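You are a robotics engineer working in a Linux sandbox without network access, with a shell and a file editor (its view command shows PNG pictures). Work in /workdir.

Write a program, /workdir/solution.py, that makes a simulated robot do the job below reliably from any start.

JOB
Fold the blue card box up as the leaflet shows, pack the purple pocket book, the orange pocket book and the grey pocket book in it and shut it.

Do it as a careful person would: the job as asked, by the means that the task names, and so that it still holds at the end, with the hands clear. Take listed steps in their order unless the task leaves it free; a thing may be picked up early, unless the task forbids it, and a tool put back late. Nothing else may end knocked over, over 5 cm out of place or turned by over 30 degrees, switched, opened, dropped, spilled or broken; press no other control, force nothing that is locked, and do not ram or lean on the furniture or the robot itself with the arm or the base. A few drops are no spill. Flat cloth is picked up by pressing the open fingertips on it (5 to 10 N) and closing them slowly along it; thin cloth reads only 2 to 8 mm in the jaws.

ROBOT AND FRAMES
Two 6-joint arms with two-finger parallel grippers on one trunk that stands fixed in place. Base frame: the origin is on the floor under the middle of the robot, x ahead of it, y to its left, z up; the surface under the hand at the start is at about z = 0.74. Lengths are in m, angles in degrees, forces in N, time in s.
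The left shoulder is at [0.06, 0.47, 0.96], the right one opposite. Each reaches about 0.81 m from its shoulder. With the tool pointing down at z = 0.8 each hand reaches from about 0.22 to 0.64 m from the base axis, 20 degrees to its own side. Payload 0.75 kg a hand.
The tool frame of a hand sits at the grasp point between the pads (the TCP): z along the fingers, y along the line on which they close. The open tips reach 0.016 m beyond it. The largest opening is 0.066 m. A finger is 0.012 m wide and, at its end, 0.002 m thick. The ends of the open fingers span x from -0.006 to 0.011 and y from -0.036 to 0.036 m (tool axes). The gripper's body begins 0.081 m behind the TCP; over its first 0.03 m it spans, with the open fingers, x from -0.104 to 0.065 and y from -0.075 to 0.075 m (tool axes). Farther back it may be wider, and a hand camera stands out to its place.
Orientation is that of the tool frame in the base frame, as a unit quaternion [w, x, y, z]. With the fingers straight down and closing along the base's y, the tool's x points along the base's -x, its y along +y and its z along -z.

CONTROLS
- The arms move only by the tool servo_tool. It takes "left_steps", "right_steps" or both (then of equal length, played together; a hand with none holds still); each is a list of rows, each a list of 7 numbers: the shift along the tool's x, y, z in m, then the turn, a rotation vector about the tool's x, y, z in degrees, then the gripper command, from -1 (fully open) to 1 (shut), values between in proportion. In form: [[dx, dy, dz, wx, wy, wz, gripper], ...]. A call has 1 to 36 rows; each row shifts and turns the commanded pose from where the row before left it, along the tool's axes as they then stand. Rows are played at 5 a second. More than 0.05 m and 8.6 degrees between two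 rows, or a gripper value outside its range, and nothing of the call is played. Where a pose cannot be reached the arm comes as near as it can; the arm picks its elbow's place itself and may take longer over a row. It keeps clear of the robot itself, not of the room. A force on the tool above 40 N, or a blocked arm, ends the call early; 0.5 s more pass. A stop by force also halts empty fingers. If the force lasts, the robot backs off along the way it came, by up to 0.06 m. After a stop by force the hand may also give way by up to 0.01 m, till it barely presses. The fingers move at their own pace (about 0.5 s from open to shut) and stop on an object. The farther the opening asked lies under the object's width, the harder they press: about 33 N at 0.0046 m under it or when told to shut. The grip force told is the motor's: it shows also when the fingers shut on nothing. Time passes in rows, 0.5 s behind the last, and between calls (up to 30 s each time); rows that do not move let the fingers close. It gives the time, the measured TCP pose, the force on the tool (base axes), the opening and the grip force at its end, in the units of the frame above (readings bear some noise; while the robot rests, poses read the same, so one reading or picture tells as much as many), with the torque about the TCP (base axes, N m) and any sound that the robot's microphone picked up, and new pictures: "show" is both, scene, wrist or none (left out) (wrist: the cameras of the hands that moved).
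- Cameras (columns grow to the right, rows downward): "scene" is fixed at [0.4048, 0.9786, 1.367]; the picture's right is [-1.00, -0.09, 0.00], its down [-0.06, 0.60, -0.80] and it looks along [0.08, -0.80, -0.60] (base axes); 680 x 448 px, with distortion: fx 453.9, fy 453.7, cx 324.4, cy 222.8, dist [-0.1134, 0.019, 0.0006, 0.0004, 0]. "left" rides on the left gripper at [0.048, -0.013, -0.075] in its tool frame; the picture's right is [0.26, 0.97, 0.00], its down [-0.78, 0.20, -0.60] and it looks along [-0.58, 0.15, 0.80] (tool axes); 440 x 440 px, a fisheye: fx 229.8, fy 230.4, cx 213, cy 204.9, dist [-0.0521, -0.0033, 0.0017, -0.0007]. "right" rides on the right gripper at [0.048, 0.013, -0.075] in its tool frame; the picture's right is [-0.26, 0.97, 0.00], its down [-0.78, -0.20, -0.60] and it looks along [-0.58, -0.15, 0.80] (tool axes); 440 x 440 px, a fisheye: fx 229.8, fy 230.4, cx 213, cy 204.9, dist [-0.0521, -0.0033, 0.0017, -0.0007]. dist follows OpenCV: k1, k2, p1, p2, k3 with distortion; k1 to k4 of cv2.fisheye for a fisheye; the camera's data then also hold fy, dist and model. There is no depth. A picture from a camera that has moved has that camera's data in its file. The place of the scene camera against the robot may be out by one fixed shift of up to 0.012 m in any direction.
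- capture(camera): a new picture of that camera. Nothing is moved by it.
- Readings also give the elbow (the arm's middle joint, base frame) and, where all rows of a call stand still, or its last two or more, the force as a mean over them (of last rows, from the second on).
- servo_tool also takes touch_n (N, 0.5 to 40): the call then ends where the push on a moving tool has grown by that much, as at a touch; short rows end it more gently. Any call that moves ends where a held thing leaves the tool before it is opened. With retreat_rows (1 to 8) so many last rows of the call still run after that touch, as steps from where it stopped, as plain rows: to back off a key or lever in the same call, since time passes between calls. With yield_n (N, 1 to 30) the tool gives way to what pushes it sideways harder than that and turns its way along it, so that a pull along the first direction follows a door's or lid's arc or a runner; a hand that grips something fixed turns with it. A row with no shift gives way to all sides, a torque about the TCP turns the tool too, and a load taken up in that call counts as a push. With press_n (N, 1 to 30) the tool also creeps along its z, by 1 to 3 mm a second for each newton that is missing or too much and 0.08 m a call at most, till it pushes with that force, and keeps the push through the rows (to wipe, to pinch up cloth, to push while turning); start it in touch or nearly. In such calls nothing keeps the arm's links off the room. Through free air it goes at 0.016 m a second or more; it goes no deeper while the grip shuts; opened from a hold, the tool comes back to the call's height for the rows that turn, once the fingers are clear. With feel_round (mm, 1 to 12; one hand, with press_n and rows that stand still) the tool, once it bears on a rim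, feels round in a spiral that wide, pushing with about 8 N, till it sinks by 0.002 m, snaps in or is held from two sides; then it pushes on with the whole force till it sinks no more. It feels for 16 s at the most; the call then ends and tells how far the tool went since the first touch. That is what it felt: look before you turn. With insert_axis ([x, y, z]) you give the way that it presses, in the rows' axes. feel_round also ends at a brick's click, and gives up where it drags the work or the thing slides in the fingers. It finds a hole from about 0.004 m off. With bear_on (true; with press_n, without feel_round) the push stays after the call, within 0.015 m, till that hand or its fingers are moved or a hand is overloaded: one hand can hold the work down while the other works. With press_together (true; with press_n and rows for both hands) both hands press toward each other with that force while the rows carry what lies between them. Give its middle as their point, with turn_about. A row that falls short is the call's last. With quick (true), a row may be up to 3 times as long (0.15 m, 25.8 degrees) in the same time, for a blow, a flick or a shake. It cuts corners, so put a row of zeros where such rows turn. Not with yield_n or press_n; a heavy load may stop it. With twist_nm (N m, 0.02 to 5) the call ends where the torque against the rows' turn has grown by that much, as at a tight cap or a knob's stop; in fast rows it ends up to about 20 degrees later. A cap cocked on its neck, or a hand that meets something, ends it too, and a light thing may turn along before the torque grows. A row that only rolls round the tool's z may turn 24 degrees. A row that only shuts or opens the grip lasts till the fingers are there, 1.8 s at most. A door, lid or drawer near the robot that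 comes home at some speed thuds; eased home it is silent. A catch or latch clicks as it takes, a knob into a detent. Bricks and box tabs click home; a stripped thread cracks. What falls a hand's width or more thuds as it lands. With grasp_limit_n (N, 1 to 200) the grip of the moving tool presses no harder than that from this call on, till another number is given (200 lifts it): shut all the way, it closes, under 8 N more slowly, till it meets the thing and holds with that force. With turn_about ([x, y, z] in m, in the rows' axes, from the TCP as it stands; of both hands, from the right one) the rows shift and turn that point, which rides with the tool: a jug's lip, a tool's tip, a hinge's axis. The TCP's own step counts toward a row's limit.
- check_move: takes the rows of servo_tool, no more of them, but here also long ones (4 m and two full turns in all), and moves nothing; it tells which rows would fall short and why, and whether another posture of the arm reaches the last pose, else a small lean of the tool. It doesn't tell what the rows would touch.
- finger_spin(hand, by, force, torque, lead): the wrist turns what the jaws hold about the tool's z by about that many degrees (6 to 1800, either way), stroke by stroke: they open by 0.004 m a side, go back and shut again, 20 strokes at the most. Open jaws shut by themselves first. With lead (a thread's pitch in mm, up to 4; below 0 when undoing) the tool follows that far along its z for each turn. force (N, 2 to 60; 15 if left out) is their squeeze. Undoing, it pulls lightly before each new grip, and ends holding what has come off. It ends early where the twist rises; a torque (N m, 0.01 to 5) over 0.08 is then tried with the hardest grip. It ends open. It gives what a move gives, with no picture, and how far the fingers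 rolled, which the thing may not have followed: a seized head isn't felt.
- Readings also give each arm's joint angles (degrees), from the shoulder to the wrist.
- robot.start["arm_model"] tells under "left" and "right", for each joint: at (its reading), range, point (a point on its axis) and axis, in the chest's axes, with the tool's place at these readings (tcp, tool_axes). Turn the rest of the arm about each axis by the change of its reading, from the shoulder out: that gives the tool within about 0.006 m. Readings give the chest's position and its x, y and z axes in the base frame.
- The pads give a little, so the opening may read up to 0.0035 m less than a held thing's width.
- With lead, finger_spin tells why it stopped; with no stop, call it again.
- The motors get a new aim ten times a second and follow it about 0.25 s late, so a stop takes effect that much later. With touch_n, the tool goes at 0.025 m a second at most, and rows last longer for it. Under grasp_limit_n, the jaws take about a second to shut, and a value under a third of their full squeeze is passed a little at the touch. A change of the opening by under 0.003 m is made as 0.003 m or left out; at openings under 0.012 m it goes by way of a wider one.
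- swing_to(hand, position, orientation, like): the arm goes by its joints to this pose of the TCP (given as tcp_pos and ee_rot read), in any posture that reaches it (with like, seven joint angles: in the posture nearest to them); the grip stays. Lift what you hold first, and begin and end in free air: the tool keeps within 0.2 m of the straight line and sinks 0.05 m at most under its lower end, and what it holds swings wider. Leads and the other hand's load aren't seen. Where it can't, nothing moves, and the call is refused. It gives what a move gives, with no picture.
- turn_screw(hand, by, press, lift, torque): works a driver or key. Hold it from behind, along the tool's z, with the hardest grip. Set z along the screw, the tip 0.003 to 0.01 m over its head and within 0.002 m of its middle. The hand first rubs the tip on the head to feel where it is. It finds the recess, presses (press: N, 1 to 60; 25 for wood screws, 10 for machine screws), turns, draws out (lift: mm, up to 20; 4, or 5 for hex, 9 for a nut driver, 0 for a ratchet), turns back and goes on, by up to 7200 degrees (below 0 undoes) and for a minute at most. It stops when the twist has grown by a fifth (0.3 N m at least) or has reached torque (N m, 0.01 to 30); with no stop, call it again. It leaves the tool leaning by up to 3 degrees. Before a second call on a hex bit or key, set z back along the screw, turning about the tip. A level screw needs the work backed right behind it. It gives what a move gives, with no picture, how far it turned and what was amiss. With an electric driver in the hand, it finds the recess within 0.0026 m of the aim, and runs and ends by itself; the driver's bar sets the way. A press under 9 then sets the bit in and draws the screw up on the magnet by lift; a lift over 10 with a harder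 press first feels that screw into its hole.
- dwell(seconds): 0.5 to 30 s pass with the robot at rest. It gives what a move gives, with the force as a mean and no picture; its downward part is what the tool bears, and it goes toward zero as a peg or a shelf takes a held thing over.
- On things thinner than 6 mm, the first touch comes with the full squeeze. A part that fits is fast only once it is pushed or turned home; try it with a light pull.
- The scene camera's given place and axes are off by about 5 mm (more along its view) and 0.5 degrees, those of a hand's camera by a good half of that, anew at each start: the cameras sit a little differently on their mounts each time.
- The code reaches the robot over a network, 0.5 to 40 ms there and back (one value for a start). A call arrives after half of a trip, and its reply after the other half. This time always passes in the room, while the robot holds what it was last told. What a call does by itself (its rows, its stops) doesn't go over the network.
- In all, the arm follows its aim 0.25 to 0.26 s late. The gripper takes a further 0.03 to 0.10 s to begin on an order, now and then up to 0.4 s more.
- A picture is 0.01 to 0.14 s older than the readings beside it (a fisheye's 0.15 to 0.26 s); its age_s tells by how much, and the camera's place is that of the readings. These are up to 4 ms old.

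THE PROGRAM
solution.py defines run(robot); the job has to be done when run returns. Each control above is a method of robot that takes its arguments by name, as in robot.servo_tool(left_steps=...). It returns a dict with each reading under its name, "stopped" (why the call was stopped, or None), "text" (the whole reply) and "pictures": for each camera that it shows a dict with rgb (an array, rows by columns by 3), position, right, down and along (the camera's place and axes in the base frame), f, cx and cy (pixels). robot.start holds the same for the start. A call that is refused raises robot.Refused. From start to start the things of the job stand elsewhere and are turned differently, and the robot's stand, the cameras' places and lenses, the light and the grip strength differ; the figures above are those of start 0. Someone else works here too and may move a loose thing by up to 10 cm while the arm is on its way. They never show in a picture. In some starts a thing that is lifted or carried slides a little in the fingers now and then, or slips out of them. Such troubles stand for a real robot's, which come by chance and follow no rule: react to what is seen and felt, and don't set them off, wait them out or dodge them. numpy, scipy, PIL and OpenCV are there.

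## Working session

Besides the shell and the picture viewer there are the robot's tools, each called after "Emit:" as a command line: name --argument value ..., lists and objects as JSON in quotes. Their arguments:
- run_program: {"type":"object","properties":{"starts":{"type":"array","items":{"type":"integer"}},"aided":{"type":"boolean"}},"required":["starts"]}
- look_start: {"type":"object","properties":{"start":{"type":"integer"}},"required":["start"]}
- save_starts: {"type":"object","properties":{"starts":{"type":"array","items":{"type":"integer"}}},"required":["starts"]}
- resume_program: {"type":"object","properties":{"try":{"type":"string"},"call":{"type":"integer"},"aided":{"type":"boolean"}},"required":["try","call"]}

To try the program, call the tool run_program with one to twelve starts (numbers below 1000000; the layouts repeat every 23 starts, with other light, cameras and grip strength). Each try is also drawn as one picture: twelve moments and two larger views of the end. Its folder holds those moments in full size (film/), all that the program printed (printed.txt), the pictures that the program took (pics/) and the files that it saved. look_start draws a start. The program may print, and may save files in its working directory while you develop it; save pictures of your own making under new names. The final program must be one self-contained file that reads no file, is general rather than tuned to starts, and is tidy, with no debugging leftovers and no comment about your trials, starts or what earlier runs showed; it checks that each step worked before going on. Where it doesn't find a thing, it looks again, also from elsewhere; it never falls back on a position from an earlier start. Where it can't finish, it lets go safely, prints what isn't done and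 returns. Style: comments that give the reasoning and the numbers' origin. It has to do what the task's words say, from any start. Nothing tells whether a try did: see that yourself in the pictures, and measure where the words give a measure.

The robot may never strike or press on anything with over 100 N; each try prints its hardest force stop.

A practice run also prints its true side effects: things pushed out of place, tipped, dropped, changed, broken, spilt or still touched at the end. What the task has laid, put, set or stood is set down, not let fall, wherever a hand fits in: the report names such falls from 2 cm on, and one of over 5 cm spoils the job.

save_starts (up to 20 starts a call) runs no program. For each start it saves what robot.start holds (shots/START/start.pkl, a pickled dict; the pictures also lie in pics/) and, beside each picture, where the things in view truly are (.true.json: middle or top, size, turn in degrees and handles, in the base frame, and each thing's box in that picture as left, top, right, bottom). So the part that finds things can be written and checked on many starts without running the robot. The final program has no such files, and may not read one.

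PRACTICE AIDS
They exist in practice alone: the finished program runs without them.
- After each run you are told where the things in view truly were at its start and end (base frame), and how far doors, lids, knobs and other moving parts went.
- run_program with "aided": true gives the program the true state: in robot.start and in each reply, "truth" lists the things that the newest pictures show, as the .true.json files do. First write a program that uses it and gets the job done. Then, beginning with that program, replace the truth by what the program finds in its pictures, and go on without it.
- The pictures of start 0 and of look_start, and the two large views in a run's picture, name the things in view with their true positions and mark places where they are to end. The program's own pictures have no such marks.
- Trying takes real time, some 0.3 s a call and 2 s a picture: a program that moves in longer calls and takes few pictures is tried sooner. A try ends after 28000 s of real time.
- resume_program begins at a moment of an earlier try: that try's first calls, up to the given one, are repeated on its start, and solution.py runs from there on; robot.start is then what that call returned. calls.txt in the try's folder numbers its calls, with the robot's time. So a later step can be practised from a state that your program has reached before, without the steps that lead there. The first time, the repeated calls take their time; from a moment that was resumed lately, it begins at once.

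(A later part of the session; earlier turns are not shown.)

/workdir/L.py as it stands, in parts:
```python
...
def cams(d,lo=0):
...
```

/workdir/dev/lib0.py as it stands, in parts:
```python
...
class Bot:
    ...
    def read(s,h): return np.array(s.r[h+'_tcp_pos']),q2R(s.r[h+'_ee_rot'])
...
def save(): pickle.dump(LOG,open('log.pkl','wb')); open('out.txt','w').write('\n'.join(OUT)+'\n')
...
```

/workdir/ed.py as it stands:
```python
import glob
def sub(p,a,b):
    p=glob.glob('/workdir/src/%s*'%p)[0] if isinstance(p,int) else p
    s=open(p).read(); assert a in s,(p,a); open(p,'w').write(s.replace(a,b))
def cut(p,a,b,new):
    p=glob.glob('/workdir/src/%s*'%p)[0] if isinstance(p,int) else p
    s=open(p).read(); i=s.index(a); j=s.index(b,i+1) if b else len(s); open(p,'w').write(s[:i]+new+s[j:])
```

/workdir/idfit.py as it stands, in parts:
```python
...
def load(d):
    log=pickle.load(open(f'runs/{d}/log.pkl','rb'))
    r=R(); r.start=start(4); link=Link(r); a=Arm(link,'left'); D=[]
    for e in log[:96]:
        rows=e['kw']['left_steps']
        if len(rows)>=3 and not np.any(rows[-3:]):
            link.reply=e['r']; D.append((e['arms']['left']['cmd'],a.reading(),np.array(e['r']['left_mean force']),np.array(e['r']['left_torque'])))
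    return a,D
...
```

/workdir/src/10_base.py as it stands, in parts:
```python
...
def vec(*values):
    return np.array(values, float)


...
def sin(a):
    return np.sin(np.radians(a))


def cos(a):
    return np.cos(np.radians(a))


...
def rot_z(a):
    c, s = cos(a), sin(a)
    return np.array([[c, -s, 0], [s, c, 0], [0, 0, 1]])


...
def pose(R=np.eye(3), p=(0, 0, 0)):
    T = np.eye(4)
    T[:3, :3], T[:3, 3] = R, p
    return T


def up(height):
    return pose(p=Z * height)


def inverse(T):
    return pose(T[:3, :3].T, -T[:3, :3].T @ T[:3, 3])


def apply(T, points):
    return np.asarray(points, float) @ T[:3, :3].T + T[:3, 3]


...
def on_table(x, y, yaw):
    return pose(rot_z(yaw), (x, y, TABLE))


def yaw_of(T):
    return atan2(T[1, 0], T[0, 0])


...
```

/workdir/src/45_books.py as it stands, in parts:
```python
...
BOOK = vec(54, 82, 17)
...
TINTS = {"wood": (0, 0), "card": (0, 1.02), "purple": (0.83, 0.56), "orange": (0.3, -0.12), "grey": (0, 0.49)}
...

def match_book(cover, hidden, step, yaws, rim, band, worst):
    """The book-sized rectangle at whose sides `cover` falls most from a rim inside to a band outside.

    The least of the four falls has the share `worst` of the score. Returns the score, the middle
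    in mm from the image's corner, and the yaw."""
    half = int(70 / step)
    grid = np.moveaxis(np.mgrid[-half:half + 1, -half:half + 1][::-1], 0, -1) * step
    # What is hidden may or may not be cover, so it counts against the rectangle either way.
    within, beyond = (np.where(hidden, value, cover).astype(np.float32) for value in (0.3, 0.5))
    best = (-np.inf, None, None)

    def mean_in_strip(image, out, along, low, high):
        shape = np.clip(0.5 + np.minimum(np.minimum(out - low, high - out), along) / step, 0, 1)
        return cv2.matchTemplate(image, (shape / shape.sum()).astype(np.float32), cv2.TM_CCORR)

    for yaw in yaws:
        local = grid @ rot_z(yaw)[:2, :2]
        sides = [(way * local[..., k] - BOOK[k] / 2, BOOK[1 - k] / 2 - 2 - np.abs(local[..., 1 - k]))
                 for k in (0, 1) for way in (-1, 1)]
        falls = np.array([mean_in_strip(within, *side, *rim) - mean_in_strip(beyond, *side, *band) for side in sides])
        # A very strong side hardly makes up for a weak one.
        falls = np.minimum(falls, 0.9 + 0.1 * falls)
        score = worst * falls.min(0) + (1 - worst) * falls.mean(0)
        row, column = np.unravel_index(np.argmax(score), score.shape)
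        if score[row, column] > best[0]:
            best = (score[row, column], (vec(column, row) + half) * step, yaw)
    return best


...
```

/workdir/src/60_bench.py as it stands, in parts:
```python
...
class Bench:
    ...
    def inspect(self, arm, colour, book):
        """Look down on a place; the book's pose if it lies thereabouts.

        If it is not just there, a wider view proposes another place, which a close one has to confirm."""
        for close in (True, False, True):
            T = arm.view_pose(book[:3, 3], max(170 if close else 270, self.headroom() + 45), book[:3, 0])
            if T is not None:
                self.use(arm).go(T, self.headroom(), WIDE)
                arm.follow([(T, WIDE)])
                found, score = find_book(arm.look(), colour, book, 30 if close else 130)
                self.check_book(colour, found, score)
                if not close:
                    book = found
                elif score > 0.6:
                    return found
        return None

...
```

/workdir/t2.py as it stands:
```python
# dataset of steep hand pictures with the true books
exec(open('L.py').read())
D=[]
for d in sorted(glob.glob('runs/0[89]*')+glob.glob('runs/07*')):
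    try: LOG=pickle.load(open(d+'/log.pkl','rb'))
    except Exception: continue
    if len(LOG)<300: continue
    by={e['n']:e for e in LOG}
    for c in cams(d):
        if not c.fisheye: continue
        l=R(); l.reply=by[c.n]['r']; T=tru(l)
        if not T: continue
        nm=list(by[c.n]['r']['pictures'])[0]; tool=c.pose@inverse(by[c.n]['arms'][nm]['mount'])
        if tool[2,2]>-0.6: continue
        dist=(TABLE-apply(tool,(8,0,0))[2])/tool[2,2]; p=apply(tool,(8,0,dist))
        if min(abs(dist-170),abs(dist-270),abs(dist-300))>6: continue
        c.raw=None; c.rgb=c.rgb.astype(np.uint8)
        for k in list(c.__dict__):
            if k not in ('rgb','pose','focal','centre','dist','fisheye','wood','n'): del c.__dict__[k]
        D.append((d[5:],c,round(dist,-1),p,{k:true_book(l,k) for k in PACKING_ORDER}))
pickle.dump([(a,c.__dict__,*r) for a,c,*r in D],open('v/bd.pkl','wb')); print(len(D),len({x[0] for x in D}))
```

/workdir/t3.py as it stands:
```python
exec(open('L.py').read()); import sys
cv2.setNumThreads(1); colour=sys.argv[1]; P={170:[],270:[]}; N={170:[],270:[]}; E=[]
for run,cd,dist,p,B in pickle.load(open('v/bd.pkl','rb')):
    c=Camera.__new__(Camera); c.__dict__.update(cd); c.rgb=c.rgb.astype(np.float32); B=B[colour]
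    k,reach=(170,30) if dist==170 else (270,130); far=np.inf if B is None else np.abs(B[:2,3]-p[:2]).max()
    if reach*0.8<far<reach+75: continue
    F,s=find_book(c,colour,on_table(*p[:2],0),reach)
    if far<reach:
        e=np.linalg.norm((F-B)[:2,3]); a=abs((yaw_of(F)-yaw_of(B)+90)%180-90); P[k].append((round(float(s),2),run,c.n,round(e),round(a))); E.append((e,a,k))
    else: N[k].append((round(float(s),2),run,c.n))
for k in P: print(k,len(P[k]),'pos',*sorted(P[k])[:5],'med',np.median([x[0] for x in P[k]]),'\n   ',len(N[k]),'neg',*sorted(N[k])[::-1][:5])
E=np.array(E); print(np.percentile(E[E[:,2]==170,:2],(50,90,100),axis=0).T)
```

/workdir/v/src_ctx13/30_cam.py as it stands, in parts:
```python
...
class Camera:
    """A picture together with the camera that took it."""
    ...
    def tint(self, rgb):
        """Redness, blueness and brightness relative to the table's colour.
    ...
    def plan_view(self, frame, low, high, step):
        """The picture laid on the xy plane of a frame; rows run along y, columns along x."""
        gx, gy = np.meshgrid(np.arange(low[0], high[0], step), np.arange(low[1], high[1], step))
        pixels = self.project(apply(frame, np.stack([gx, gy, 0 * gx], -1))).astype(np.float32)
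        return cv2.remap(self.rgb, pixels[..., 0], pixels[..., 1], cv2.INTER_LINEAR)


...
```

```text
truly, at the start (base frame, m): blue card box middle [0.465, 0.32, 0.741], turned -75.0 degrees; purple pocket book middle [0.555, 0.058, 0.748], turned 29.0 degrees; blue card box inside top [0.466, 0.321, 0.743], turned -75.0 degrees; orange pocket book middle [0.42, 0.051, 0.748], turned 103.0 degrees; grey pocket book middle [0.446, -0.092, 0.748], turned 93.0 degrees; letter i block middle [0.272, -0.062, 0.752], turned -86.0 degrees; blue card box wall top middle [0.353, 0.291, 0.741], turned to -0.0 degrees (shut 90.0, open 0.0); blue card box front wall middle [0.379, 0.298, 0.741], turned to -0.0 degrees (shut 90.0, open 0.0); blue card box inner wall middle [0.327, 0.284, 0.741], turned to -0.0 degrees (shut 90.0, open 0.0); blue card box left front ear middle [0.344, 0.423, 0.741], turned to -0.0 degrees (shut 90.0, open 0.0); blue card box left side middle [0.431, 0.446, 0.741], turned to 0.0 degrees (shut 90.0, open 0.0); letter r block middle [0.499, -0.231, 0.752], turned -94.0 degrees; blue card box right front ear middle [0.411, 0.171, 0.741], turned to -0.0 degrees (shut 90.0, open 0.0); blue card box back wall middle [0.55, 0.343, 0.741], turned to -0.0 degrees (shut 90.0, open 0.0); blue card box right side middle [0.498, 0.194, 0.741], turned to 0.0 degrees (shut 90.0, open 0.0); blue card box left back ear middle [0.516, 0.469, 0.741], turned to 0.0 degrees (shut 90.0, open 0.0)
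truly, at the end (base frame, m): blue card box inside top [0.337, 0.211, 0.743], turned -73.0 degrees; blue card box left lid wing middle [0.31, 0.31, 0.771], turned to 89.4 degrees (shut 90.0, open 0.0); blue card box left side middle [0.304, 0.312, 0.766], turned to 90.1 degrees (shut 90.0, open 0.0); blue card box lid middle [0.342, 0.213, 0.788], turned to 93.6 degrees (shut 90.0, open 0.0); blue card box wall top middle [0.277, 0.193, 0.789], turned to 94.9 degrees (shut 90.0, open 0.0); blue card box back wall middle [0.398, 0.229, 0.766], turned to 87.4 degrees (shut 90.0, open 0.0); blue card box lid flap middle [0.285, 0.195, 0.768], turned to 86.1 degrees (shut 90.0, open 0.0); blue card box inner wall middle [0.28, 0.194, 0.765], turned to 84.2 degrees (shut 90.0, open 0.0); blue card box front wall middle [0.274, 0.192, 0.766], turned to 89.4 degrees (shut 90.0, open 0.0); iron type frame middle [0.546, -0.386, 0.75], turned -95.0 degrees; letter r block middle [0.499, -0.231, 0.752], turned -94.0 degrees; blue card box right lid wing middle [0.369, 0.114, 0.771], turned to 90.0 degrees (shut 90.0, open 0.0)
truly, parts that move: blue card box wall top turns from 90 (shut) to 0 (open) degrees: -0 at the start, -0 to 140.9 on the way, 94.9 at the end; blue card box front wall turns from 90 (shut) to 0 (open) degrees: -0 at the start, -0.5 to 90.4 on the way, 89.4 at the end; blue card box inner wall turns from 90 (shut) to 0 (open) degrees: -0 at the start, -1.3 to 110.5 on the way, 84.2 at the end; blue card box left front ear turns from 90 (shut) to 0 (open) degrees: -0 at the start, -58 to 149.7 on the way, 89.6 at the end; blue card box left side turns from 90 (shut) to 0 (open) degrees: 0 at the start, 0 to 154.5 on the way, 90.1 at the end; blue card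 box right front ear turns from 90 (shut) to 0 (open) degrees: -0 at the start, -65.8 to 152.8 on the way, 89.6 at the end; blue card box back wall turns from 90 (shut) to 0 (open) degrees: -0 at the start, -0.7 to 90.5 on the way, 87.4 at the end; blue card box right side turns from 90 (shut) to 0 (open) degrees: 0 at the start, 0 to 157.5 on the way, 91.3 at the end

start 61: the program ran to its end; ended at 895 s after 500 calls; force stops 0; side effects: none; picture: runs/092_start61/film.png
truly, at the start (base frame, m): blue card box middle [0.377, 0.317, 0.741], turned -68.0 degrees; purple pocket book middle [0.536, -0.058, 0.748], turned -52.0 degrees; blue card box inside top [0.378, 0.318, 0.743], turned -68.0 degrees; orange pocket book middle [0.344, -0.131, 0.748], turned -32.0 degrees; grey pocket book middle [0.377, 0.072, 0.748], turned -61.0 degrees; blue card box front wall middle [0.295, 0.285, 0.741], turned to -0.0 degrees (shut 90.0, open 0.0); blue card box back wall middle [0.459, 0.35, 0.741], turned to -0.0 degrees (shut 90.0, open 0.0); blue card box wall top middle [0.269, 0.274, 0.741], turned to -0.0 degrees (shut 90.0, open 0.0); blue card box right side middle [0.425, 0.196, 0.741], turned to 0.0 degrees (shut 90.0, open 0.0); blue card box inner wall middle [0.244, 0.264, 0.741], turned to -0.0 degrees (shut 90.0, open 0.0); blue card box right front ear middle [0.342, 0.163, 0.741], turned to -0.0 degrees (shut 90.0, open 0.0); blue card box left side middle [0.328, 0.439, 0.741], turned to 0.0 degrees (shut 90.0, open 0.0); blue card box right back ear middle [0.507, 0.229, 0.741], turned to 0.0 degrees (shut 90.0, open 0.0); blue card box left front ear middle [0.245, 0.405, 0.741], turned to -0.0 degrees (shut 90.0,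 open 0.0); blue card box left back ear middle [0.41, 0.471, 0.741], turned to 0.0 degrees (shut 90.0, open 0.0); blue card box lid middle [0.536, 0.381, 0.741], turned to -0.0 degrees (shut 90.0, open 0.0)
truly, at the end (base frame, m): blue card box middle [0.433, 0.346, 0.742], turned -58.0 degrees; purple pocket book middle [0.536, -0.058, 0.748], turned -52.0 degrees; blue card box inside top [0.434, 0.347, 0.743], turned -58.0 degrees; orange pocket book middle [0.344, -0.131, 0.748], turned -32.0 degrees; grey pocket book middle [0.377, 0.072, 0.748], turned -61.0 degrees; blue card box inner wall middle [0.367, 0.306, 0.801], turned to 0.8 degrees (shut 90.0, open 0.0); blue card box left back ear middle [0.444, 0.446, 0.765], turned to 87.4 degrees (shut 90.0, open 0.0); blue card box right back ear middle [0.527, 0.312, 0.765], turned to 88.4 degrees (shut 90.0, open 0.0); blue card box wall top middle [0.353, 0.297, 0.78], turned to 79.6 degrees (shut 90.0, open 0.0); blue card box left side middle [0.377, 0.436, 0.766], turned to 91.9 degrees (shut 90.0, open 0.0); blue card box right side middle [0.489, 0.256, 0.766], turned to 91.9 degrees (shut 90.0, open 0.0); blue card box back wall middle [0.508, 0.393, 0.742], turned to 0.0 degrees (shut 90.0, open 0.0); blue card box left front ear middle [0.341, 0.379, 0.765], turned to 88.7 degrees (shut 90.0, open 0.0); blue card box front wall middle [0.365, 0.304, 0.76], turned to 48.3 degrees (shut 90.0, open 0.0); blue card box right front ear middle [0.421, 0.249, 0.765], turned to 88.9 degrees (shut 90.0, open 0.0); blue card box lid middle [0.579, 0.436, 0.742], turned to -0.0 degrees (shut 90.0, open 0.0)
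truly, parts that move: blue card box front wall turns from 90 (shut) to 0 (open) degrees: -0 at the start, -0.1 to 86.9 on the way, 48.3 at the end; blue card box back wall turns from 90 (shut) to 0 (open) degrees: -0 at the start, -0.6 to 1.7 on the way, 0 at the end; blue card box wall top turns from 90 (shut) to 0 (open) degrees: -0 at the start, -0 to 141 on the way, 79.6 at the end; blue card box right side turns from 90 (shut) to 0 (open) degrees: 0 at the start, 0 to 157.9 on the way, 91.9 at the end; blue card box inner wall turns from 90 (shut) to 0 (open) degrees: -0 at the start, -1.1 to 14.6 on the way, 0.8 at the end; blue card box right front ear turns from 90 (shut) to 0 (open) degrees: -0 at the start, -68.8 to 152.6 on the way, 88.9 at the end; blue card box left side turns from 90 (shut) to 0 (open) degrees: 0 at the start, 0 to 157.7 on the way, 91.9 at the end; blue card box right back ear turns from 90 (shut) to 0 (open) degrees: 0 at the start, -68.7 to 152.4 on the way, 88.4 at the end
EXC

start 62: the program ran to its end; ended at 1714 s after 1020 calls; force stops 0; side effects: none; picture: runs/092_start62/film.png
truly, at the start (base frame, m): blue card box middle [0.428, 0.298, 0.741], turned -71.0 degrees; purple pocket book middle [0.341, 0.031, 0.748], turned 13.0 degrees; blue card box inside top [0.43, 0.299, 0.743], turned -71.0 degrees; orange pocket book middle [0.505, 0.063, 0.748], turned -110.0 degrees; grey pocket book middle [0.333, -0.239, 0.748], turned -87.0 degrees; blue card box back wall middle [0.512, 0.326, 0.741], turned to -0.0 degrees (shut 90.0, open 0.0); blue card box left side middle [0.386, 0.422, 0.741], turned to 0.0 degrees (shut 90.0, open 0.0); blue card box front wall middle [0.344, 0.27,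 0.741], turned to -0.0 degrees (shut 90.0, open 0.0); blue card box left back ear middle [0.47, 0.45, 0.741], turned to 0.0 degrees (shut 90.0, open 0.0); letter i block middle [0.279, -0.06, 0.752], turned -82.0 degrees; blue card box wall top middle [0.318, 0.262, 0.741], turned to -0.0 degrees (shut 90.0, open 0.0); blue card box left front ear middle [0.301, 0.393, 0.741], turned to -0.0 degrees (shut 90.0, open 0.0); blue card box inner wall middle [0.293, 0.253, 0.741], turned to -0.0 degrees (shut 90.0, open 0.0); blue card box right side middle [0.47, 0.174, 0.741], turned to 0.0 degrees (shut 90.0, open 0.0); blue card box lid middle [0.59, 0.353, 0.741], turned to -0.0 degrees (shut 90.0, open 0.0); blue card box right back ear middle [0.553, 0.203, 0.741], turned to 0.0 degrees (shut 90.0, open 0.0)
truly, at the end (base frame, m): blue card box inside top [0.327, 0.195, 0.743], turned -73.0 degrees; blue card box left lid wing middle [0.301, 0.293, 0.768], turned to 90.2 degrees (shut 90.0, open 0.0); blue card box left side middle [0.294, 0.296, 0.766], turned to 90.6 degrees (shut 90.0, open 0.0); blue card box lid middle [0.333, 0.196, 0.786], turned to 95.6 degrees (shut 90.0, open 0.0); blue card box wall top middle [0.267, 0.176, 0.789], turned to 94.3 degrees (shut 90.0, open 0.0); blue card box back wall middle [0.388, 0.214, 0.766], turned to 87.6 degrees (shut 90.0, open 0.0); blue card box inner wall middle [0.271, 0.177, 0.765], turned to 84.8 degrees (shut 90.0, open 0.0); blue card box lid flap middle [0.275, 0.179, 0.763], turned to 83.9 degrees (shut 90.0, open 0.0); blue card box front wall middle [0.264, 0.175, 0.766], turned to 89.4 degrees (shut 90.0, open 0.0); iron type frame middle [0.574, -0.365, 0.75], turned -91.0 degrees; letter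 r block middle [0.517, -0.214, 0.752], turned -90.0 degrees
truly, parts that move: blue card box back wall turns from 90 (shut) to 0 (open) degrees: -0 at the start, -0.7 to 90.5 on the way, 87.6 at the end; blue card box left side turns from 90 (shut) to 0 (open) degrees: 0 at the start, 0 to 157.3 on the way, 90.6 at the end; blue card box front wall turns from 90 (shut) to 0 (open) degrees: -0 at the start, -0.1 to 90.5 on the way, 89.4 at the end; blue card box left back ear turns from 90 (shut) to 0 (open) degrees: 0 at the start, -67.1 to 151 on the way, 89.5 at the end; blue card box wall top turns from 90 (shut) to 0 (open) degrees: -0 at the start, -0 to 141.8 on the way, 94.3 at the end; blue card box left front ear turns from 90 (shut) to 0 (open) degrees: -0 at the start, -67.1 to 150.4 on the way, 89.6 at the end; blue card box inner wall turns from 90 (shut) to 0 (open) degrees: -0 at the start, -1.4 to 108.2 on the way, 84.8 at the end; blue card box right side turns from 90 (shut) to 0 (open) degrees: 0 at the start, 0 to 159.2 on the way, 90.2 at the end

start 63: the program ran to its end; ended at 2147 s after 1297 calls; force stops 0; side effects: none; picture: runs/092_start63/film.png
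truly, at the start (base frame, m): blue card box middle [0.417, 0.372, 0.741], turned -91.0 degrees; purple pocket book middle [0.361, 0.101, 0.748], turned -139.0 degrees; blue card box inside top [0.418, 0.372, 0.743], turned -91.0 degrees; orange pocket book middle [0.441, -0.141, 0.748], turned -100.0 degrees; grey pocket book middle [0.461, 0.009, 0.748], turned -170.0 degrees; letter i block middle [0.307, -0.075, 0.752], turned -76.0 degrees; blue card box front wall middle [0.328, 0.374, 0.741], turned to -0.0 degrees (shut 90.0, open 0.0); blue card box wall top middle [0.301, 0.374, 0.741], turned to -0.0 degrees (shut 90.0, open 0.0); blue card box right front ear middle [0.325, 0.243, 0.741], turned to -0.0 degrees (shut 90.0, open 0.0); blue card box right side middle [0.415, 0.241, 0.741], turned to 0.0 degrees (shut 90.0, open 0.0); blue card box inner wall middle [0.274, 0.374, 0.741], turned to -0.0 degrees (shut 90.0, open 0.0); blue card box back wall middle [0.505, 0.371, 0.741], turned to -0.0 degrees (shut 90.0, open 0.0); blue card box right back ear middle [0.502, 0.24, 0.741], turned to 0.0 degrees (shut 90.0, open 0.0); letter r block middle [0.559, -0.204, 0.752], turned -84.0 degrees; blue card box left front ear middle [0.329, 0.504, 0.741], turned to -0.0 degrees (shut 90.0, open 0.0); blue card box left side middle [0.419, 0.503, 0.741], turned to 0.0 degrees (shut 90.0, open 0.0)
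truly, at the end (base frame, m): blue card box inside top [0.35, 0.218, 0.743], turned -79.0 degrees; blue card box left side middle [0.329, 0.322, 0.766], turned to 91.3 degrees (shut 90.0, open 0.0); blue card box lid middle [0.356, 0.219, 0.786], turned to 95.6 degrees (shut 90.0, open 0.0); blue card box wall top middle [0.289, 0.206, 0.789], turned to 94.6 degrees (shut 90.0, open 0.0); blue card box inner wall middle [0.293, 0.207, 0.765], turned to 84.5 degrees (shut 90.0, open 0.0); blue card box front wall middle [0.286, 0.206, 0.766], turned to 89.4 degrees (shut 90.0, open 0.0); blue card box lid flap middle [0.297, 0.208, 0.763], turned to 84.0 degrees (shut 90.0, open 0.0); blue card box back wall middle [0.413, 0.23, 0.766], turned to 87.6 degrees (shut 90.0, open 0.0); blue card box right lid wing middle [0.373, 0.12, 0.768], turned to 93.7 degrees (shut 90.0, open 0.0)
truly, parts that move: blue card box front wall turns from 90 (shut) to 0 (open) degrees: -0 at the start, -0.7 to 90.1 on the way, 89.4 at the end; blue card box wall top turns from 90 (shut) to 0 (open) degrees: -0 at the start, -0 to 133.7 on the way, 94.6 at the end; blue card box right front ear turns from 90 (shut) to 0 (open) degrees: -0 at the start, -70.2 to 152.4 on the way, 89.6 at the end; blue card box right side turns from 90 (shut) to 0 (open) degrees: 0 at the start, 0 to 158.3 on the way, 89.8 at the end; blue card box inner wall turns from 90 (shut) to 0 (open) degrees: -0 at the start, -0 to 110.4 on the way, 84.5 at the end; blue card box back wall turns from 90 (shut) to 0 (open) degrees: -0 at the start, -0.6 to 90.5 on the way, 87.6 at the end; blue card box right back ear turns from 90 (shut) to 0 (open) degrees: 0 at the start, -70.1 to 151.3 on the way, 89.4 at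 the end; blue card box left front ear turns from 90 (shut) to 0 (open) degrees: -0 at the start, -65.2 to 151.4 on the way, 89.6 at the end

start 65: the program ran to its end; ended at 1689 s after 953 calls; force stops 0; side effects: none; picture: runs/092_start65/film.png
truly, at the start (base frame, m): blue card box middle [0.387, 0.118, 0.741], turned -48.0 degrees; purple pocket book middle [0.559, -0.207, 0.748], turned -47.0 degrees; blue card box inside top [0.389, 0.119, 0.743], turned -48.0 degrees; orange pocket book middle [0.555, -0.081, 0.748], turned -122.0 degrees; grey pocket book middle [0.438, -0.147, 0.748], turned -170.0 degrees; letter i block middle [0.324, -0.253, 0.752], turned -74.0 degrees; blue card box front wall middle [0.322, 0.059, 0.741], turned to -0.0 degrees (shut 90.0, open 0.0); blue card box left side middle [0.3, 0.215, 0.741], turned to 0.0 degrees (shut 90.0, open 0.0); blue card box wall top middle [0.301, 0.041, 0.741], turned to -0.0 degrees (shut 90.0, open 0.0); blue card box left front ear middle [0.233, 0.155, 0.741], turned to -0.0 degrees (shut 90.0, open 0.0); blue card box inner wall middle [0.281, 0.023, 0.741], turned to -0.0 degrees (shut 90.0, open 0.0); blue card box back wall middle [0.453, 0.177, 0.741], turned to -0.0 degrees (shut 90.0, open 0.0); blue card box right front ear middle [0.407, -0.039, 0.741], turned to -0.0 degrees (shut 90.0, open 0.0); blue card box left back ear middle [0.365, 0.274, 0.741], turned to 0.0 degrees (shut 90.0, open 0.0); blue card box right side middle [0.475, 0.021, 0.741], turned to 0.0 degrees (shut 90.0, open 0.0); blue card box lid middle [0.515, 0.232, 0.741], turned to -0.0 degrees (shut 90.0, open 0.0)
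truly, at the end (base frame, m): blue card box inside top [0.347, 0.214, 0.743], turned -75.0 degrees; blue card box left lid wing middle [0.324, 0.314, 0.77], turned to 89.1 degrees (shut 90.0, open 0.0); blue card box left side middle [0.318, 0.317, 0.766], turned to 90.2 degrees (shut 90.0, open 0.0); letter i block middle [0.324, -0.253, 0.752], turned -74.0 degrees; blue card box lid middle [0.352, 0.216, 0.787], turned to 94.5 degrees (shut 90.0, open 0.0); blue card box wall top middle [0.286, 0.198, 0.789], turned to 94.9 degrees (shut 90.0, open 0.0); blue card box back wall middle [0.408, 0.231, 0.766], turned to 87.5 degrees (shut 90.0, open 0.0); blue card box lid flap middle [0.294, 0.2, 0.766], turned to 84.5 degrees (shut 90.0, open 0.0); blue card box inner wall middle [0.29, 0.199, 0.765], turned to 84.8 degrees (shut 90.0, open 0.0); blue card box front wall middle [0.283, 0.197, 0.766], turned to 89.4 degrees (shut 90.0, open 0.0); letter r block middle [0.58, -0.374, 0.752], turned -82.0 degrees
truly, parts that move: blue card box front wall turns from 90 (shut) to 0 (open) degrees: -0 at the start, -0.1 to 90.5 on the way, 89.4 at the end; blue card box left side turns from 90 (shut) to 0 (open) degrees: 0 at the start, 0 to 157.8 on the way, 90.2 at the end; blue card box wall top turns from 90 (shut) to 0 (open) degrees: -0 at the start, -0 to 138.4 on the way, 94.9 at the end; blue card box left front ear turns from 90 (shut) to 0 (open) degrees: -0 at the start, -68.9 to 150.8 on the way, 89.6 at the end; blue card box inner wall turns from 90 (shut) to 0 (open) degrees: -0 at the start, -1.1 to 109.3 on the way, 84.8 at the end; blue card box back wall turns from 90 (shut) to 0 (open) degrees: -0 at the start, -0.7 to 90.5 on the way, 87.5 at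 the end; blue card box right front ear turns from 90 (shut) to 0 (open) degrees: -0 at the start, -71.8 to 152 on the way, 89.6 at the end; blue card box left back ear turns from 90 (shut) to 0 (open) degrees: 0 at the start, -68.9 to 150 on the way, 89.4 at the end

start 66: the program ran to its end; ended at 1685 s after 983 calls; force stops 0; side effects: none; picture: runs/092_start66/film.png
truly, at the start (base frame, m): blue card box middle [0.443, 0.271, 0.741], turned -84.0 degrees; purple pocket book middle [0.506, 0.022, 0.748], turned 116.0 degrees; blue card box inside top [0.444, 0.271, 0.743], turned -84.0 degrees; orange pocket book middle [0.348, -0.025, 0.748], turned 118.0 degrees; grey pocket book middle [0.581, -0.19, 0.748], turned 175.0 degrees; blue card box front wall middle [0.355, 0.262, 0.741], turned to -0.0 degrees (shut 90.0, open 0.0); blue card box wall top middle [0.327, 0.259, 0.741], turned to -0.0 degrees (shut 90.0, open 0.0); blue card box inner wall middle [0.301, 0.256, 0.741], turned to -0.0 degrees (shut 90.0, open 0.0); blue card box right front ear middle [0.367, 0.132, 0.741], turned to -0.0 degrees (shut 90.0, open 0.0); blue card box right side middle [0.456, 0.141, 0.741], turned to 0.0 degrees (shut 90.0, open 0.0); blue card box left front ear middle [0.339, 0.391, 0.741], turned to -0.0 degrees (shut 90.0, open 0.0); blue card box back wall middle [0.53, 0.28, 0.741], turned to -0.0 degrees (shut 90.0, open 0.0); blue card box left side middle [0.429, 0.401, 0.741], turned to 0.0 degrees (shut 90.0, open 0.0); letter i block middle [0.338, -0.141, 0.752], turned -76.0 degrees; blue card box right back ear middle [0.543, 0.15, 0.741], turned to 0.0 degrees (shut 90.0, open 0.0); blue card box left back ear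 middle [0.516, 0.41, 0.741], turned to 0.0 degrees (shut 90.0, open 0.0)
truly, at the end (base frame, m): blue card box inside top [0.344, 0.229, 0.743], turned -82.0 degrees; blue card box left lid wing middle [0.332, 0.331, 0.77], turned to 88.2 degrees (shut 90.0, open 0.0); blue card box left side middle [0.327, 0.334, 0.766], turned to 90.5 degrees (shut 90.0, open 0.0); blue card box wall top middle [0.282, 0.22, 0.789], turned to 94.6 degrees (shut 90.0, open 0.0); blue card box lid middle [0.349, 0.23, 0.787], turned to 94.5 degrees (shut 90.0, open 0.0); blue card box lid flap middle [0.29, 0.221, 0.766], turned to 85.2 degrees (shut 90.0, open 0.0); blue card box inner wall middle [0.286, 0.22, 0.765], turned to 84.5 degrees (shut 90.0, open 0.0); blue card box front wall middle [0.278, 0.219, 0.766], turned to 89.4 degrees (shut 90.0, open 0.0); blue card box back wall middle [0.407, 0.238, 0.766], turned to 87.5 degrees (shut 90.0, open 0.0); letter i block middle [0.338, -0.141, 0.752], turned -76.0 degrees; blue card box right side middle [0.357, 0.123, 0.766], turned to 89.8 degrees (shut 90.0, open 0.0)
truly, parts that move: blue card box front wall turns from 90 (shut) to 0 (open) degrees: -0 at the start, -0.1 to 90 on the way, 89.4 at the end; blue card box wall top turns from 90 (shut) to 0 (open) degrees: -0 at the start, -0 to 142.7 on the way, 94.6 at the end; blue card box inner wall turns from 90 (shut) to 0 (open) degrees: -0 at the start, -1.1 to 108.5 on the way, 84.5 at the end; blue card box right front ear turns from 90 (shut) to 0 (open) degrees: -0 at the start, -44.3 to 151.5 on the way, 89.6 at the end; blue card box right side turns from 90 (shut) to 0 (open) degrees: 0 at the start, 0 to 152.9 on the way, 89.8 at the end; blue card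 box left front ear turns from 90 (shut) to 0 (open) degrees: -0 at the start, -65.4 to 150.6 on the way, 89.6 at the end; blue card box back wall turns from 90 (shut) to 0 (open) degrees: -0 at the start, -0.6 to 90.5 on the way, 87.5 at the end; blue card box left side turns from 90 (shut) to 0 (open) degrees: 0 at the start, 0 to 156.8 on the way, 90.5 at the end
```

```bash
cd /workdir && for s in 49 57 61; do echo == $s; grep -E "^Failed|^\S*Error|, in " runs/092_start$s/out.txt | sed -E 's/.*, in //' | tr '\n' '/'; echo; done; grep '^#' runs/092_start49/out.txt | cut -c1-130; grep '^#' runs/092_start57/out.txt | tail -8 | cut -c1-110;  grep '^#' runs/092_start61/out.txt | tail -3 | cut -c1-110
```

```text
== 49
run/main/find_things/find_books/
== 57
run/main/pack/reach/attempt/slide/
== 61
run/main/lock_front/attempt/roll/hold/reach/attempt/slide/
#19 left 8 15 1.0 [-0.   -0.31  0.32  2.55  2.47 -1.05] [ 43.43 -10.14 -73.42]
#37 right 8 3 1.0 [ 0.01 -0.07 -0.29 -0.31  0.64  0.65] [ 48.4   12.77 -77.79]
#37 turns [1.55 0.57] 1.0121338107158757
#54 purple [(1.01, 373, 46), (1.0, 371, 46), (0.91, 375, 49), (0.83, 371, 52)]
#57 purple 1.01 [371.  46.] err [-4.  1.] 1
#57 orange [(0.87, 603, -610), (0.53, 499, -58), (0.45, 508, -42), (0.44, 292, -160)]
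#63 orange 0.56 [ 621. -627.] err [ 130. -642.] -64
#66 orange 0.75 [ 535. -722.] err [  44. -737.] 16
#69 orange 0.31 [ 517. -721.] err [  26. -736.] 24
#72 orange 0.43 [499. -42.] err [  8. -57.] 24
#75 orange 0.75 [499. -62.] err [  8. -77.] 32
#78 orange 0.55 [494. -71.] err [  3. -86.] 16
#81 orange 0.48 [497. -43.] err [  6. -58.] 18
#84 orange 0.43 [487.  19.] err [-4.  4.] -3
#87 orange 0.58 [494.   7.] err [ 3. -8.] 6
#90 orange 0.26 [ 292. -166.] err [-199. -181.] -9
#92 orange 0.36 [ 245. -197.] err [-246. -212.] -12
#95 orange 0.43 [ 238. -205.] err [-253. -220.] -10
#95 Traceback (most recent call last):
#683 ease tips [ 39.7 -57.8   3.6] [ 39.7 -66.3   3.7] open 8.5 21.9 F [0. 0. 2.] LS=91.6 RS=89 LFE=89.6 RFE=8
#684 ease tips [ 39.6 -57.8   3.4] [ 39.6 -66.5   3.4] open 8.7 13.6 F [-1. -0.  2.] LS=91.6 RS=89 LFE=89.6 RF
#685 ease tips [ 39.3 -58.2   3.4] [ 39.3 -67.    3.4] open 8.8 10.7 F [-1. -1.  3.] LS=91.6 RS=89 LFE=89.6 RF
#686 ease tips [ 39.4 -58.    3.4] [ 39.4 -67.    3.4] open 9.0 6.7 F [1. 1. 3.] LS=91.6 RS=89 LFE=89.6 RFE=89
#696 ridge tips [ 32.8 -57.7  50.9] [-33.2 -57.9  50.9] open 66.0 0.1 F [ 1.  1. 23.] LS=91.5 RS=89.3 LFE=89.6
#701 see 0.99 186 err [ 0.2 -1.8] -0.0 fw-2 iw+2 LS=91.5 RS=89.3 LFE=89.6 RFE=89.6 LBE=87.5 RBE=86.7 FW=89.4 W
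#701 checkpoint locked
#701 Traceback (most recent call last):
#487 slide [428.51 349.97] -59
#500 see 0.99 181 err [-1.8  2.1] 0.5 rfe+4 rbe+2 LS=91.9 RS=91.9 LFE=88.7 RFE=88.9 LBE=87.4 RBE=88.4 FW=48.3 
#500 Traceback (most recent call last):
```

```bash
cd /workdir && cat > t1.py <<'E'
exec(open('L.py').read())
ims=[];im2=[]
for c in cams('runs/092_start49',37):
    if c.n in (46,48,50,57,84,87):
        top=on_table(491,15,0)@up(17); low=-np.ones(2)*130
        pv=c.plan_view(top,low,-low,1.4); t=c.tint(pv); print(c.n,c.wood,np.median(pv[80:105,80:105].reshape(-1,3),0),np.median(t[80:105,80:105].reshape(-1,3),0))
        h=np.log((pv[...,0]+5)/(pv[...,1]+5)*c.wood[1]/c.wood[0])
        ims+=[np.vstack([pv,np.dstack([np.clip(100+500*h,0,255)]*3)])]
from PIL import Image; Image.fromarray(np.hstack(ims).astype(np.uint8)).save('v/a.png')
E
python3 t1.py
```

```text
48 [253. 194. 120.] [253.81 191.   126.94] [0.07 0.04 0.01]
50 [235. 174. 105.] [237.29 171.22 111.5 ] [0.1  0.02 0.01]
57 [252. 190. 116.] [0. 0. 0.] [ 0.    0.47 -3.36]
84 [249. 180. 108.] [252.84 163.06  96.12] [ 0.19 -0.08 -0.05]
87 [254. 189. 111.] [254.47 166.1   92.03] [ 0.21 -0.11 -0.08]
```

View /workdir/v/a.png

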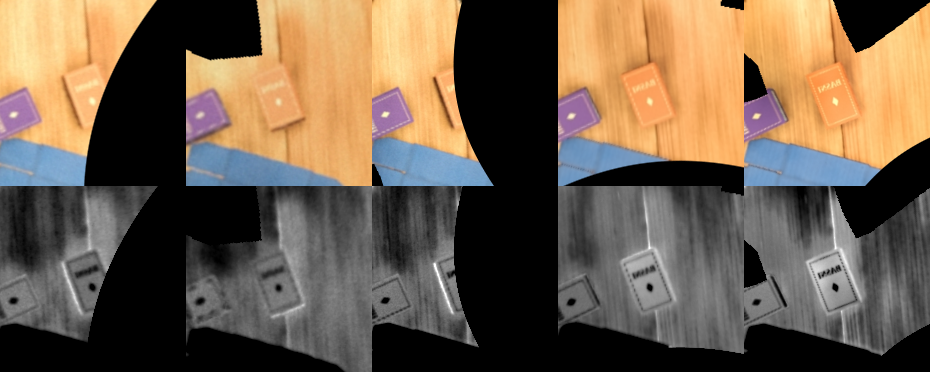

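```bash
cd /workdir && python3 t2.py && cat > t4.py <<'E'
exec(open('L.py').read()); import sys
cv2.setNumThreads(1)
def coarse(c,frame,reach,v):
    m0,lo,hi,wc=map(float,v.split(','))
    top, low = frame @ up(BOOK[2]), -np.ones(2) * reach - 72
    n=int(-2*low[0]/3); rgb=c.plan_view(top, low-0.75, low+3*n-1, 1.5); tint = c.tint(rgb)
    warm=((tint[...,1]<0.25)&(tint[...,2]>-1.1)).astype(np.float32)
    g=cv2.GaussianBlur(np.log(rgb[...,1]+10),(0,0),0.7); gy,gx=np.gradient(g,1.5); z=(gx+1j*gy)**2; z=z/(np.abs(z)+m0**2)
    z*=cv2.erode((tint[...,2]>-2.5).astype(np.uint8),np.ones((7,7)))
    small=lambda a:a.reshape(n,2,n,2).mean((1,3))
    h=np.clip(np.log((rgb[...,0]+5)/(rgb[...,1]+5)*c.wood[1]/c.wood[0])/0.1,-1,2.5)*warm
    z,warm,h=small(z),small(warm),small(h); step=3.0; half=int(70/step)
    grid = np.moveaxis(np.mgrid[-half:half + 1, -half:half + 1][::-1], 0, -1) * step; best=(-9,)
    def strip(image, out, along, low, high):
        shape = np.clip(0.5 + np.minimum(np.minimum(out - low, high - out), along) / step, 0, 1)
        return cv2.matchTemplate(image.astype(np.float32), (shape / shape.sum()).astype(np.float32), cv2.TM_CCORR)
    for yaw in np.arange(0,180,9):
        local = grid @ rot_z(yaw)[:2, :2]; e=(z*np.exp(-2j*np.radians(yaw))).real; f=[]
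        for k in (0,1):
            for way in (-1,1):
                side=(way * local[..., k] - BOOK[k] / 2, BOOK[1 - k] / 2 - 2 - np.abs(local[..., 1 - k]))
                s=strip(e*(1-2*k),*side,lo,hi)/0.7+strip(warm,*side,-12,-2)-1
                if wc: s=(1-wc)*s+wc*np.clip(strip(h,*side,-12,0)-strip(h,*side,4,10),0,1)
                f.append(s)
        score=0.7*np.min(f,0)+0.3*np.mean(f,0); r,cc=np.unravel_index(np.argmax(score), score.shape)
        if score[r,cc]>best[0]: best=(score[r,cc],(vec(cc,r)+half)*step,yaw)
    return frame @ pose(rot_z(best[2]), (*(low + best[1]), 0)), best[0]
DATA=pickle.load(open('v/bd.pkl','rb'))
for v in sys.argv[1:]:
    P={170:[],270:[]}; N={170:[],270:[]}; rs=np.random.RandomState(0)
    for i,(run,cd,dist,p,B) in enumerate(DATA):
        c=Camera.__new__(Camera); c.__dict__.update(cd); c.rgb=c.rgb.astype(np.float32); B=B['orange']
        k,reach=(170,30) if dist==170 else (270,130); fr=on_table(*p[:2],rs.rand()*90); far=np.inf if B is None else np.abs(apply(inverse(fr),B[:3,3])[:2]).max()
        if reach*0.8<far<reach+75 or (far>reach and i%2): continue
        F,s=coarse(c,fr,reach,v)
        if far<reach: P[k].append((s,np.linalg.norm((F-B)[:2,3]),abs((yaw_of(F)-yaw_of(B)+90)%180-90)))
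        else: N[k].append(s)
    for k in P:
        A=np.array(P[k]); ok=(A[:,1]<20)&(A[:,2]<15)
        print(v,k,len(A),'pos',np.sort(A[ok,0])[[0,1,2,5,len(A)//2]],'wrong',np.sort(A[~ok,0]),'neg',np.sort(N[k])[::-1][[0,1,3,10]],flush=True)
E
(python3 t4.py 0.005,-6,2,0 0.005,-6,2,0.25 > v/t1.txt 2>&1 & python3 t4.py 0.01,-6,2,0 0.003,-7,2,0 > v/t2.txt 2>&1; wait); cat v/t1.txt v/t2.txt
```

```text
842 42
0.005,-6,2,0 170 112 pos [0.5  0.53 0.57 0.59 0.75] wrong [] neg [ 0.33  0.16  0.05 -0.01]
0.005,-6,2,0 270 72 pos [0.46 0.5  0.5  0.52 0.7 ] wrong [0.38] neg [0.61 0.58 0.51 0.43]
0.005,-6,2,0.25 170 112 pos [0.63 0.65 0.68 0.69 0.81] wrong [] neg [0.29 0.26 0.06 0.01]
0.005,-6,2,0.25 270 72 pos [0.48 0.53 0.55 0.63 0.75] wrong [0.33] neg [0.5  0.47 0.46 0.37]
0.01,-6,2,0 170 112 pos [0.46 0.49 0.51 0.53 0.65] wrong [] neg [ 0.33  0.12  0.04 -0.04]
0.01,-6,2,0 270 72 pos [0.37 0.44 0.44 0.46 0.59] wrong [0.27] neg [0.44 0.44 0.4  0.35]
0.003,-7,2,0 170 112 pos [0.49 0.51 0.57 0.6  0.76] wrong [] neg [ 0.35  0.16  0.06 -0.03]
0.003,-7,2,0 270 72 pos [0.44 0.48 0.48 0.53 0.73] wrong [0.42] neg [0.62 0.55 0.52 0.43]
```

```bash
cd /workdir && cat > e1.py <<'E'
from ed import *
cut(45,'def match_book(','','''def edges_in(view, step):
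    """The edges in a plan view as complex numbers: twice the direction across them is the phase, and
    the size is near 1 wherever the brightness changes by more than half a percent a millimetre."""
    rows, columns = np.gradient(cv2.GaussianBlur(np.log(view[..., 1] + 10), (0, 0), 1 / step), step)
    slope = (columns + 1j * rows) * cv2.erode((view.sum(-1) > 25).astype(np.uint8), np.ones((7, 7)))
    return slope ** 2 / (np.abs(slope) ** 2 + 0.005 ** 2)


def match_book(strips, step, yaws, worst):
    """The book-sized rectangle with the best sides: its score, its middle in mm from the images' corner, its yaw.

    `strips` lists images, each with a range of distances out from a side; the side scores the sum of their
    means there. Edges count if they run along it. The worst side has the share `worst` of the score."""
    half = int(70 / step)
    grid = np.moveaxis(np.mgrid[-half:half + 1, -half:half + 1][::-1], 0, -1) * step
    best = (-np.inf, None, None)

    def side_score(normal, distance, length):
        out, along = np.moveaxis(grid @ rot_z(normal)[:2, :2] - (distance, 0), -1, 0)
        total = 0
        for image, low, high in strips:
            if np.iscomplexobj(image):
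                image = image.real * cos(2 * normal) + image.imag * sin(2 * normal)
            shape = np.clip(0.5 + np.min([out - low, high - out, length / 2 - 2 - np.abs(along)], 0) / step, 0, 1)
            total += cv2.matchTemplate(image.astype(np.float32), (shape / shape.sum()).astype(np.float32), cv2.TM_CCORR)
        return total

    for yaw in yaws:
        sides = np.array([side_score(yaw + 90 * n, BOOK[n % 2] / 2, BOOK[1 - n % 2]) for n in range(4)])
        score = worst * sides.min(0) + (1 - worst) * sides.mean(0)
        row, column = np.unravel_index(np.argmax(score), score.shape)
        if score[row, column] > best[0]:
            best = (score[row, column], (vec(column, row) + half) * step, yaw)
    return best


def find_book(camera, colour, frame, reach):
    """The pose of a book that lies on a frame's xy plane, within reach of its origin, and a score.

    The score is near 1 for a whole book in plain view and about 0 where there is none."""
    def contrast(cover, tint, rim, band):
        # What the fingers hide may or may not be cover, so it counts against the rectangle either way.
        hidden = tint[..., 2] < -1.85
        return [(np.where(hidden, 0.3, cover), *rim), (-np.where(hidden, 0.5, cover), *band)]

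    top, cells = frame @ up(BOOK[2]), 2 * (reach + 72) // 3
    low = -1.5 * vec(cells, cells)
    view = camera.plan_view(top, low - 0.75, -low - 1, 1.5)
    tint = camera.tint(view)
    if colour == "orange":
        # In strong light this cover is hardly redder than the wood, so its four sharp sides count most.
        warm = (tint[..., 1] < 0.25) & (tint[..., 2] > -1.1)
        redder = warm * np.clip(1.5 * np.log((view[..., 0] + 5) / (view[..., 1] + 5) * camera.wood[1] / camera.wood[0]), -0.15, 0.35)
        strips = [(1.1 * edges_in(view, 1.5), -6, 2), (redder - 0.8 * ~warm, -12, -1), (-redder, 4, 10)]
    else:
        unlike = np.linalg.norm(tint[..., :2] - TINTS[colour], axis=-1) / np.linalg.norm(TINTS[colour])
        strips = contrast(np.clip(1.5 * (1 - unlike), 0, 1.1), tint, (-12, 0), (4, 10))
    strips = [(image.reshape(cells, 2, cells, 2).mean((1, 3)), *limits) for image, *limits in strips]
    score, spot, yaw = match_book(strips, 3.0, np.arange(0, 180, 9), 0.7)
    # Once more and finely, with this cover's very colour, which tells it from its darker spine.
    low = low + spot - 79
    view = camera.plan_view(top, low, low + 158.5, 1.0)
    tint = camera.tint(view)
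    cover = np.exp(-(((tint - np.median(tint[55:104, 55:104], (0, 1))) / (0.2, 0.25, 0.35)) ** 2).sum(-1))
    strips = contrast(cover, tint, (-7, 0), (0, 7)) + [(2 * edges_in(view, 1.0), -7, 1.5)]
    _, spot, yaw = match_book(strips, 1.0, yaw + np.arange(-12, 12.1, 1.5), 0)
    return frame @ pose(rot_z(yaw), (*(low + spot), 0)), score


''')
sub(60,'elif score > 0.6:','elif score > 0.48:')
E
PYTHONPATH=. python3 e1.py; sed -i 's/sorted(P\[k\])\[:5\]/sorted(P[k])[:3]/; s/\[::-1\]\[:5\]/[::-1][:3]/; s/if reach\*0.8<far<reach+75: continue/if reach*0.8<far<reach+75 or (far>reach and c.n%2): continue/' t3.py; (python3 t3.py orange > v/t1.txt 2>&1 & python3 t3.py grey > v/t2.txt 2>&1; wait;  python3 t3.py purple >> v/t2.txt); cat v/t1.txt v/t2.txt | sed 's/_start/_/g'
```

```text
170 112 pos (0.64, '085_0', 803, 4, 0) (0.64, '085_21', 486, 4, 2) (0.64, '090_31', 372, 11, 2) med 0.78 
    81 neg (0.31, '092_57', 62) (0.26, '092_57', 68) (0.03, '092_55', 620)
270 71 pos (0.34, '092_52', 49, 22, 89) (0.42, '091_60', 632, 5, 0) (0.47, '092_63', 39, 2, 1) med 0.71 
    121 neg (0.45, '086_11', 44) (0.44, '086_11', 808) (0.43, '086_11', 602)
[[ 3.7   7.6  10.81]
 [ 0.5   1.5   2.  ]]
170 93 pos (0.77, '090_35', 700, 2, 1) (0.8, '092_65', 679, 9, 1) (0.86, '091_51', 998, 1, 1) med 0.99 
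    99 neg (0.22, '092_66', 522) (0.13, '092_59', 750) (0.13, '086_11', 776)
270 63 pos (0.6, '085_0', 762, 5, 1) (0.81, '090_45', 41, 3, 0) (0.81, '092_57', 39, 3, 0) med 0.99 
    133 neg (0.26, '092_66', 48) (0.25, '090_24', 44) (0.24, '091_24', 44)
[[ 3.59  6.53 10.16]
 [ 0.5   1.5   2.  ]]
170 90 pos (0.71, '092_55', 529, 4, 0) (0.73, '092_62', 641, 2, 1) (0.73, '092_63', 787, 2, 0) med 0.945 
    96 neg (0.25, '092_63', 868) (0.22, '092_55', 612) (0.21, '092_61', 66)
270 66 pos (0.54, '092_53', 765, 4, 0) (0.59, '090_45', 788, 3, 0) (0.61, '090_33', 39, 3, 0) med 0.935 
    119 neg (0.2, '092_55', 622) (0.2, '092_53', 48) (0.2, '090_31', 844)
[[3.41 6.99 9.73]
 [0.5  1.   2.  ]]
```

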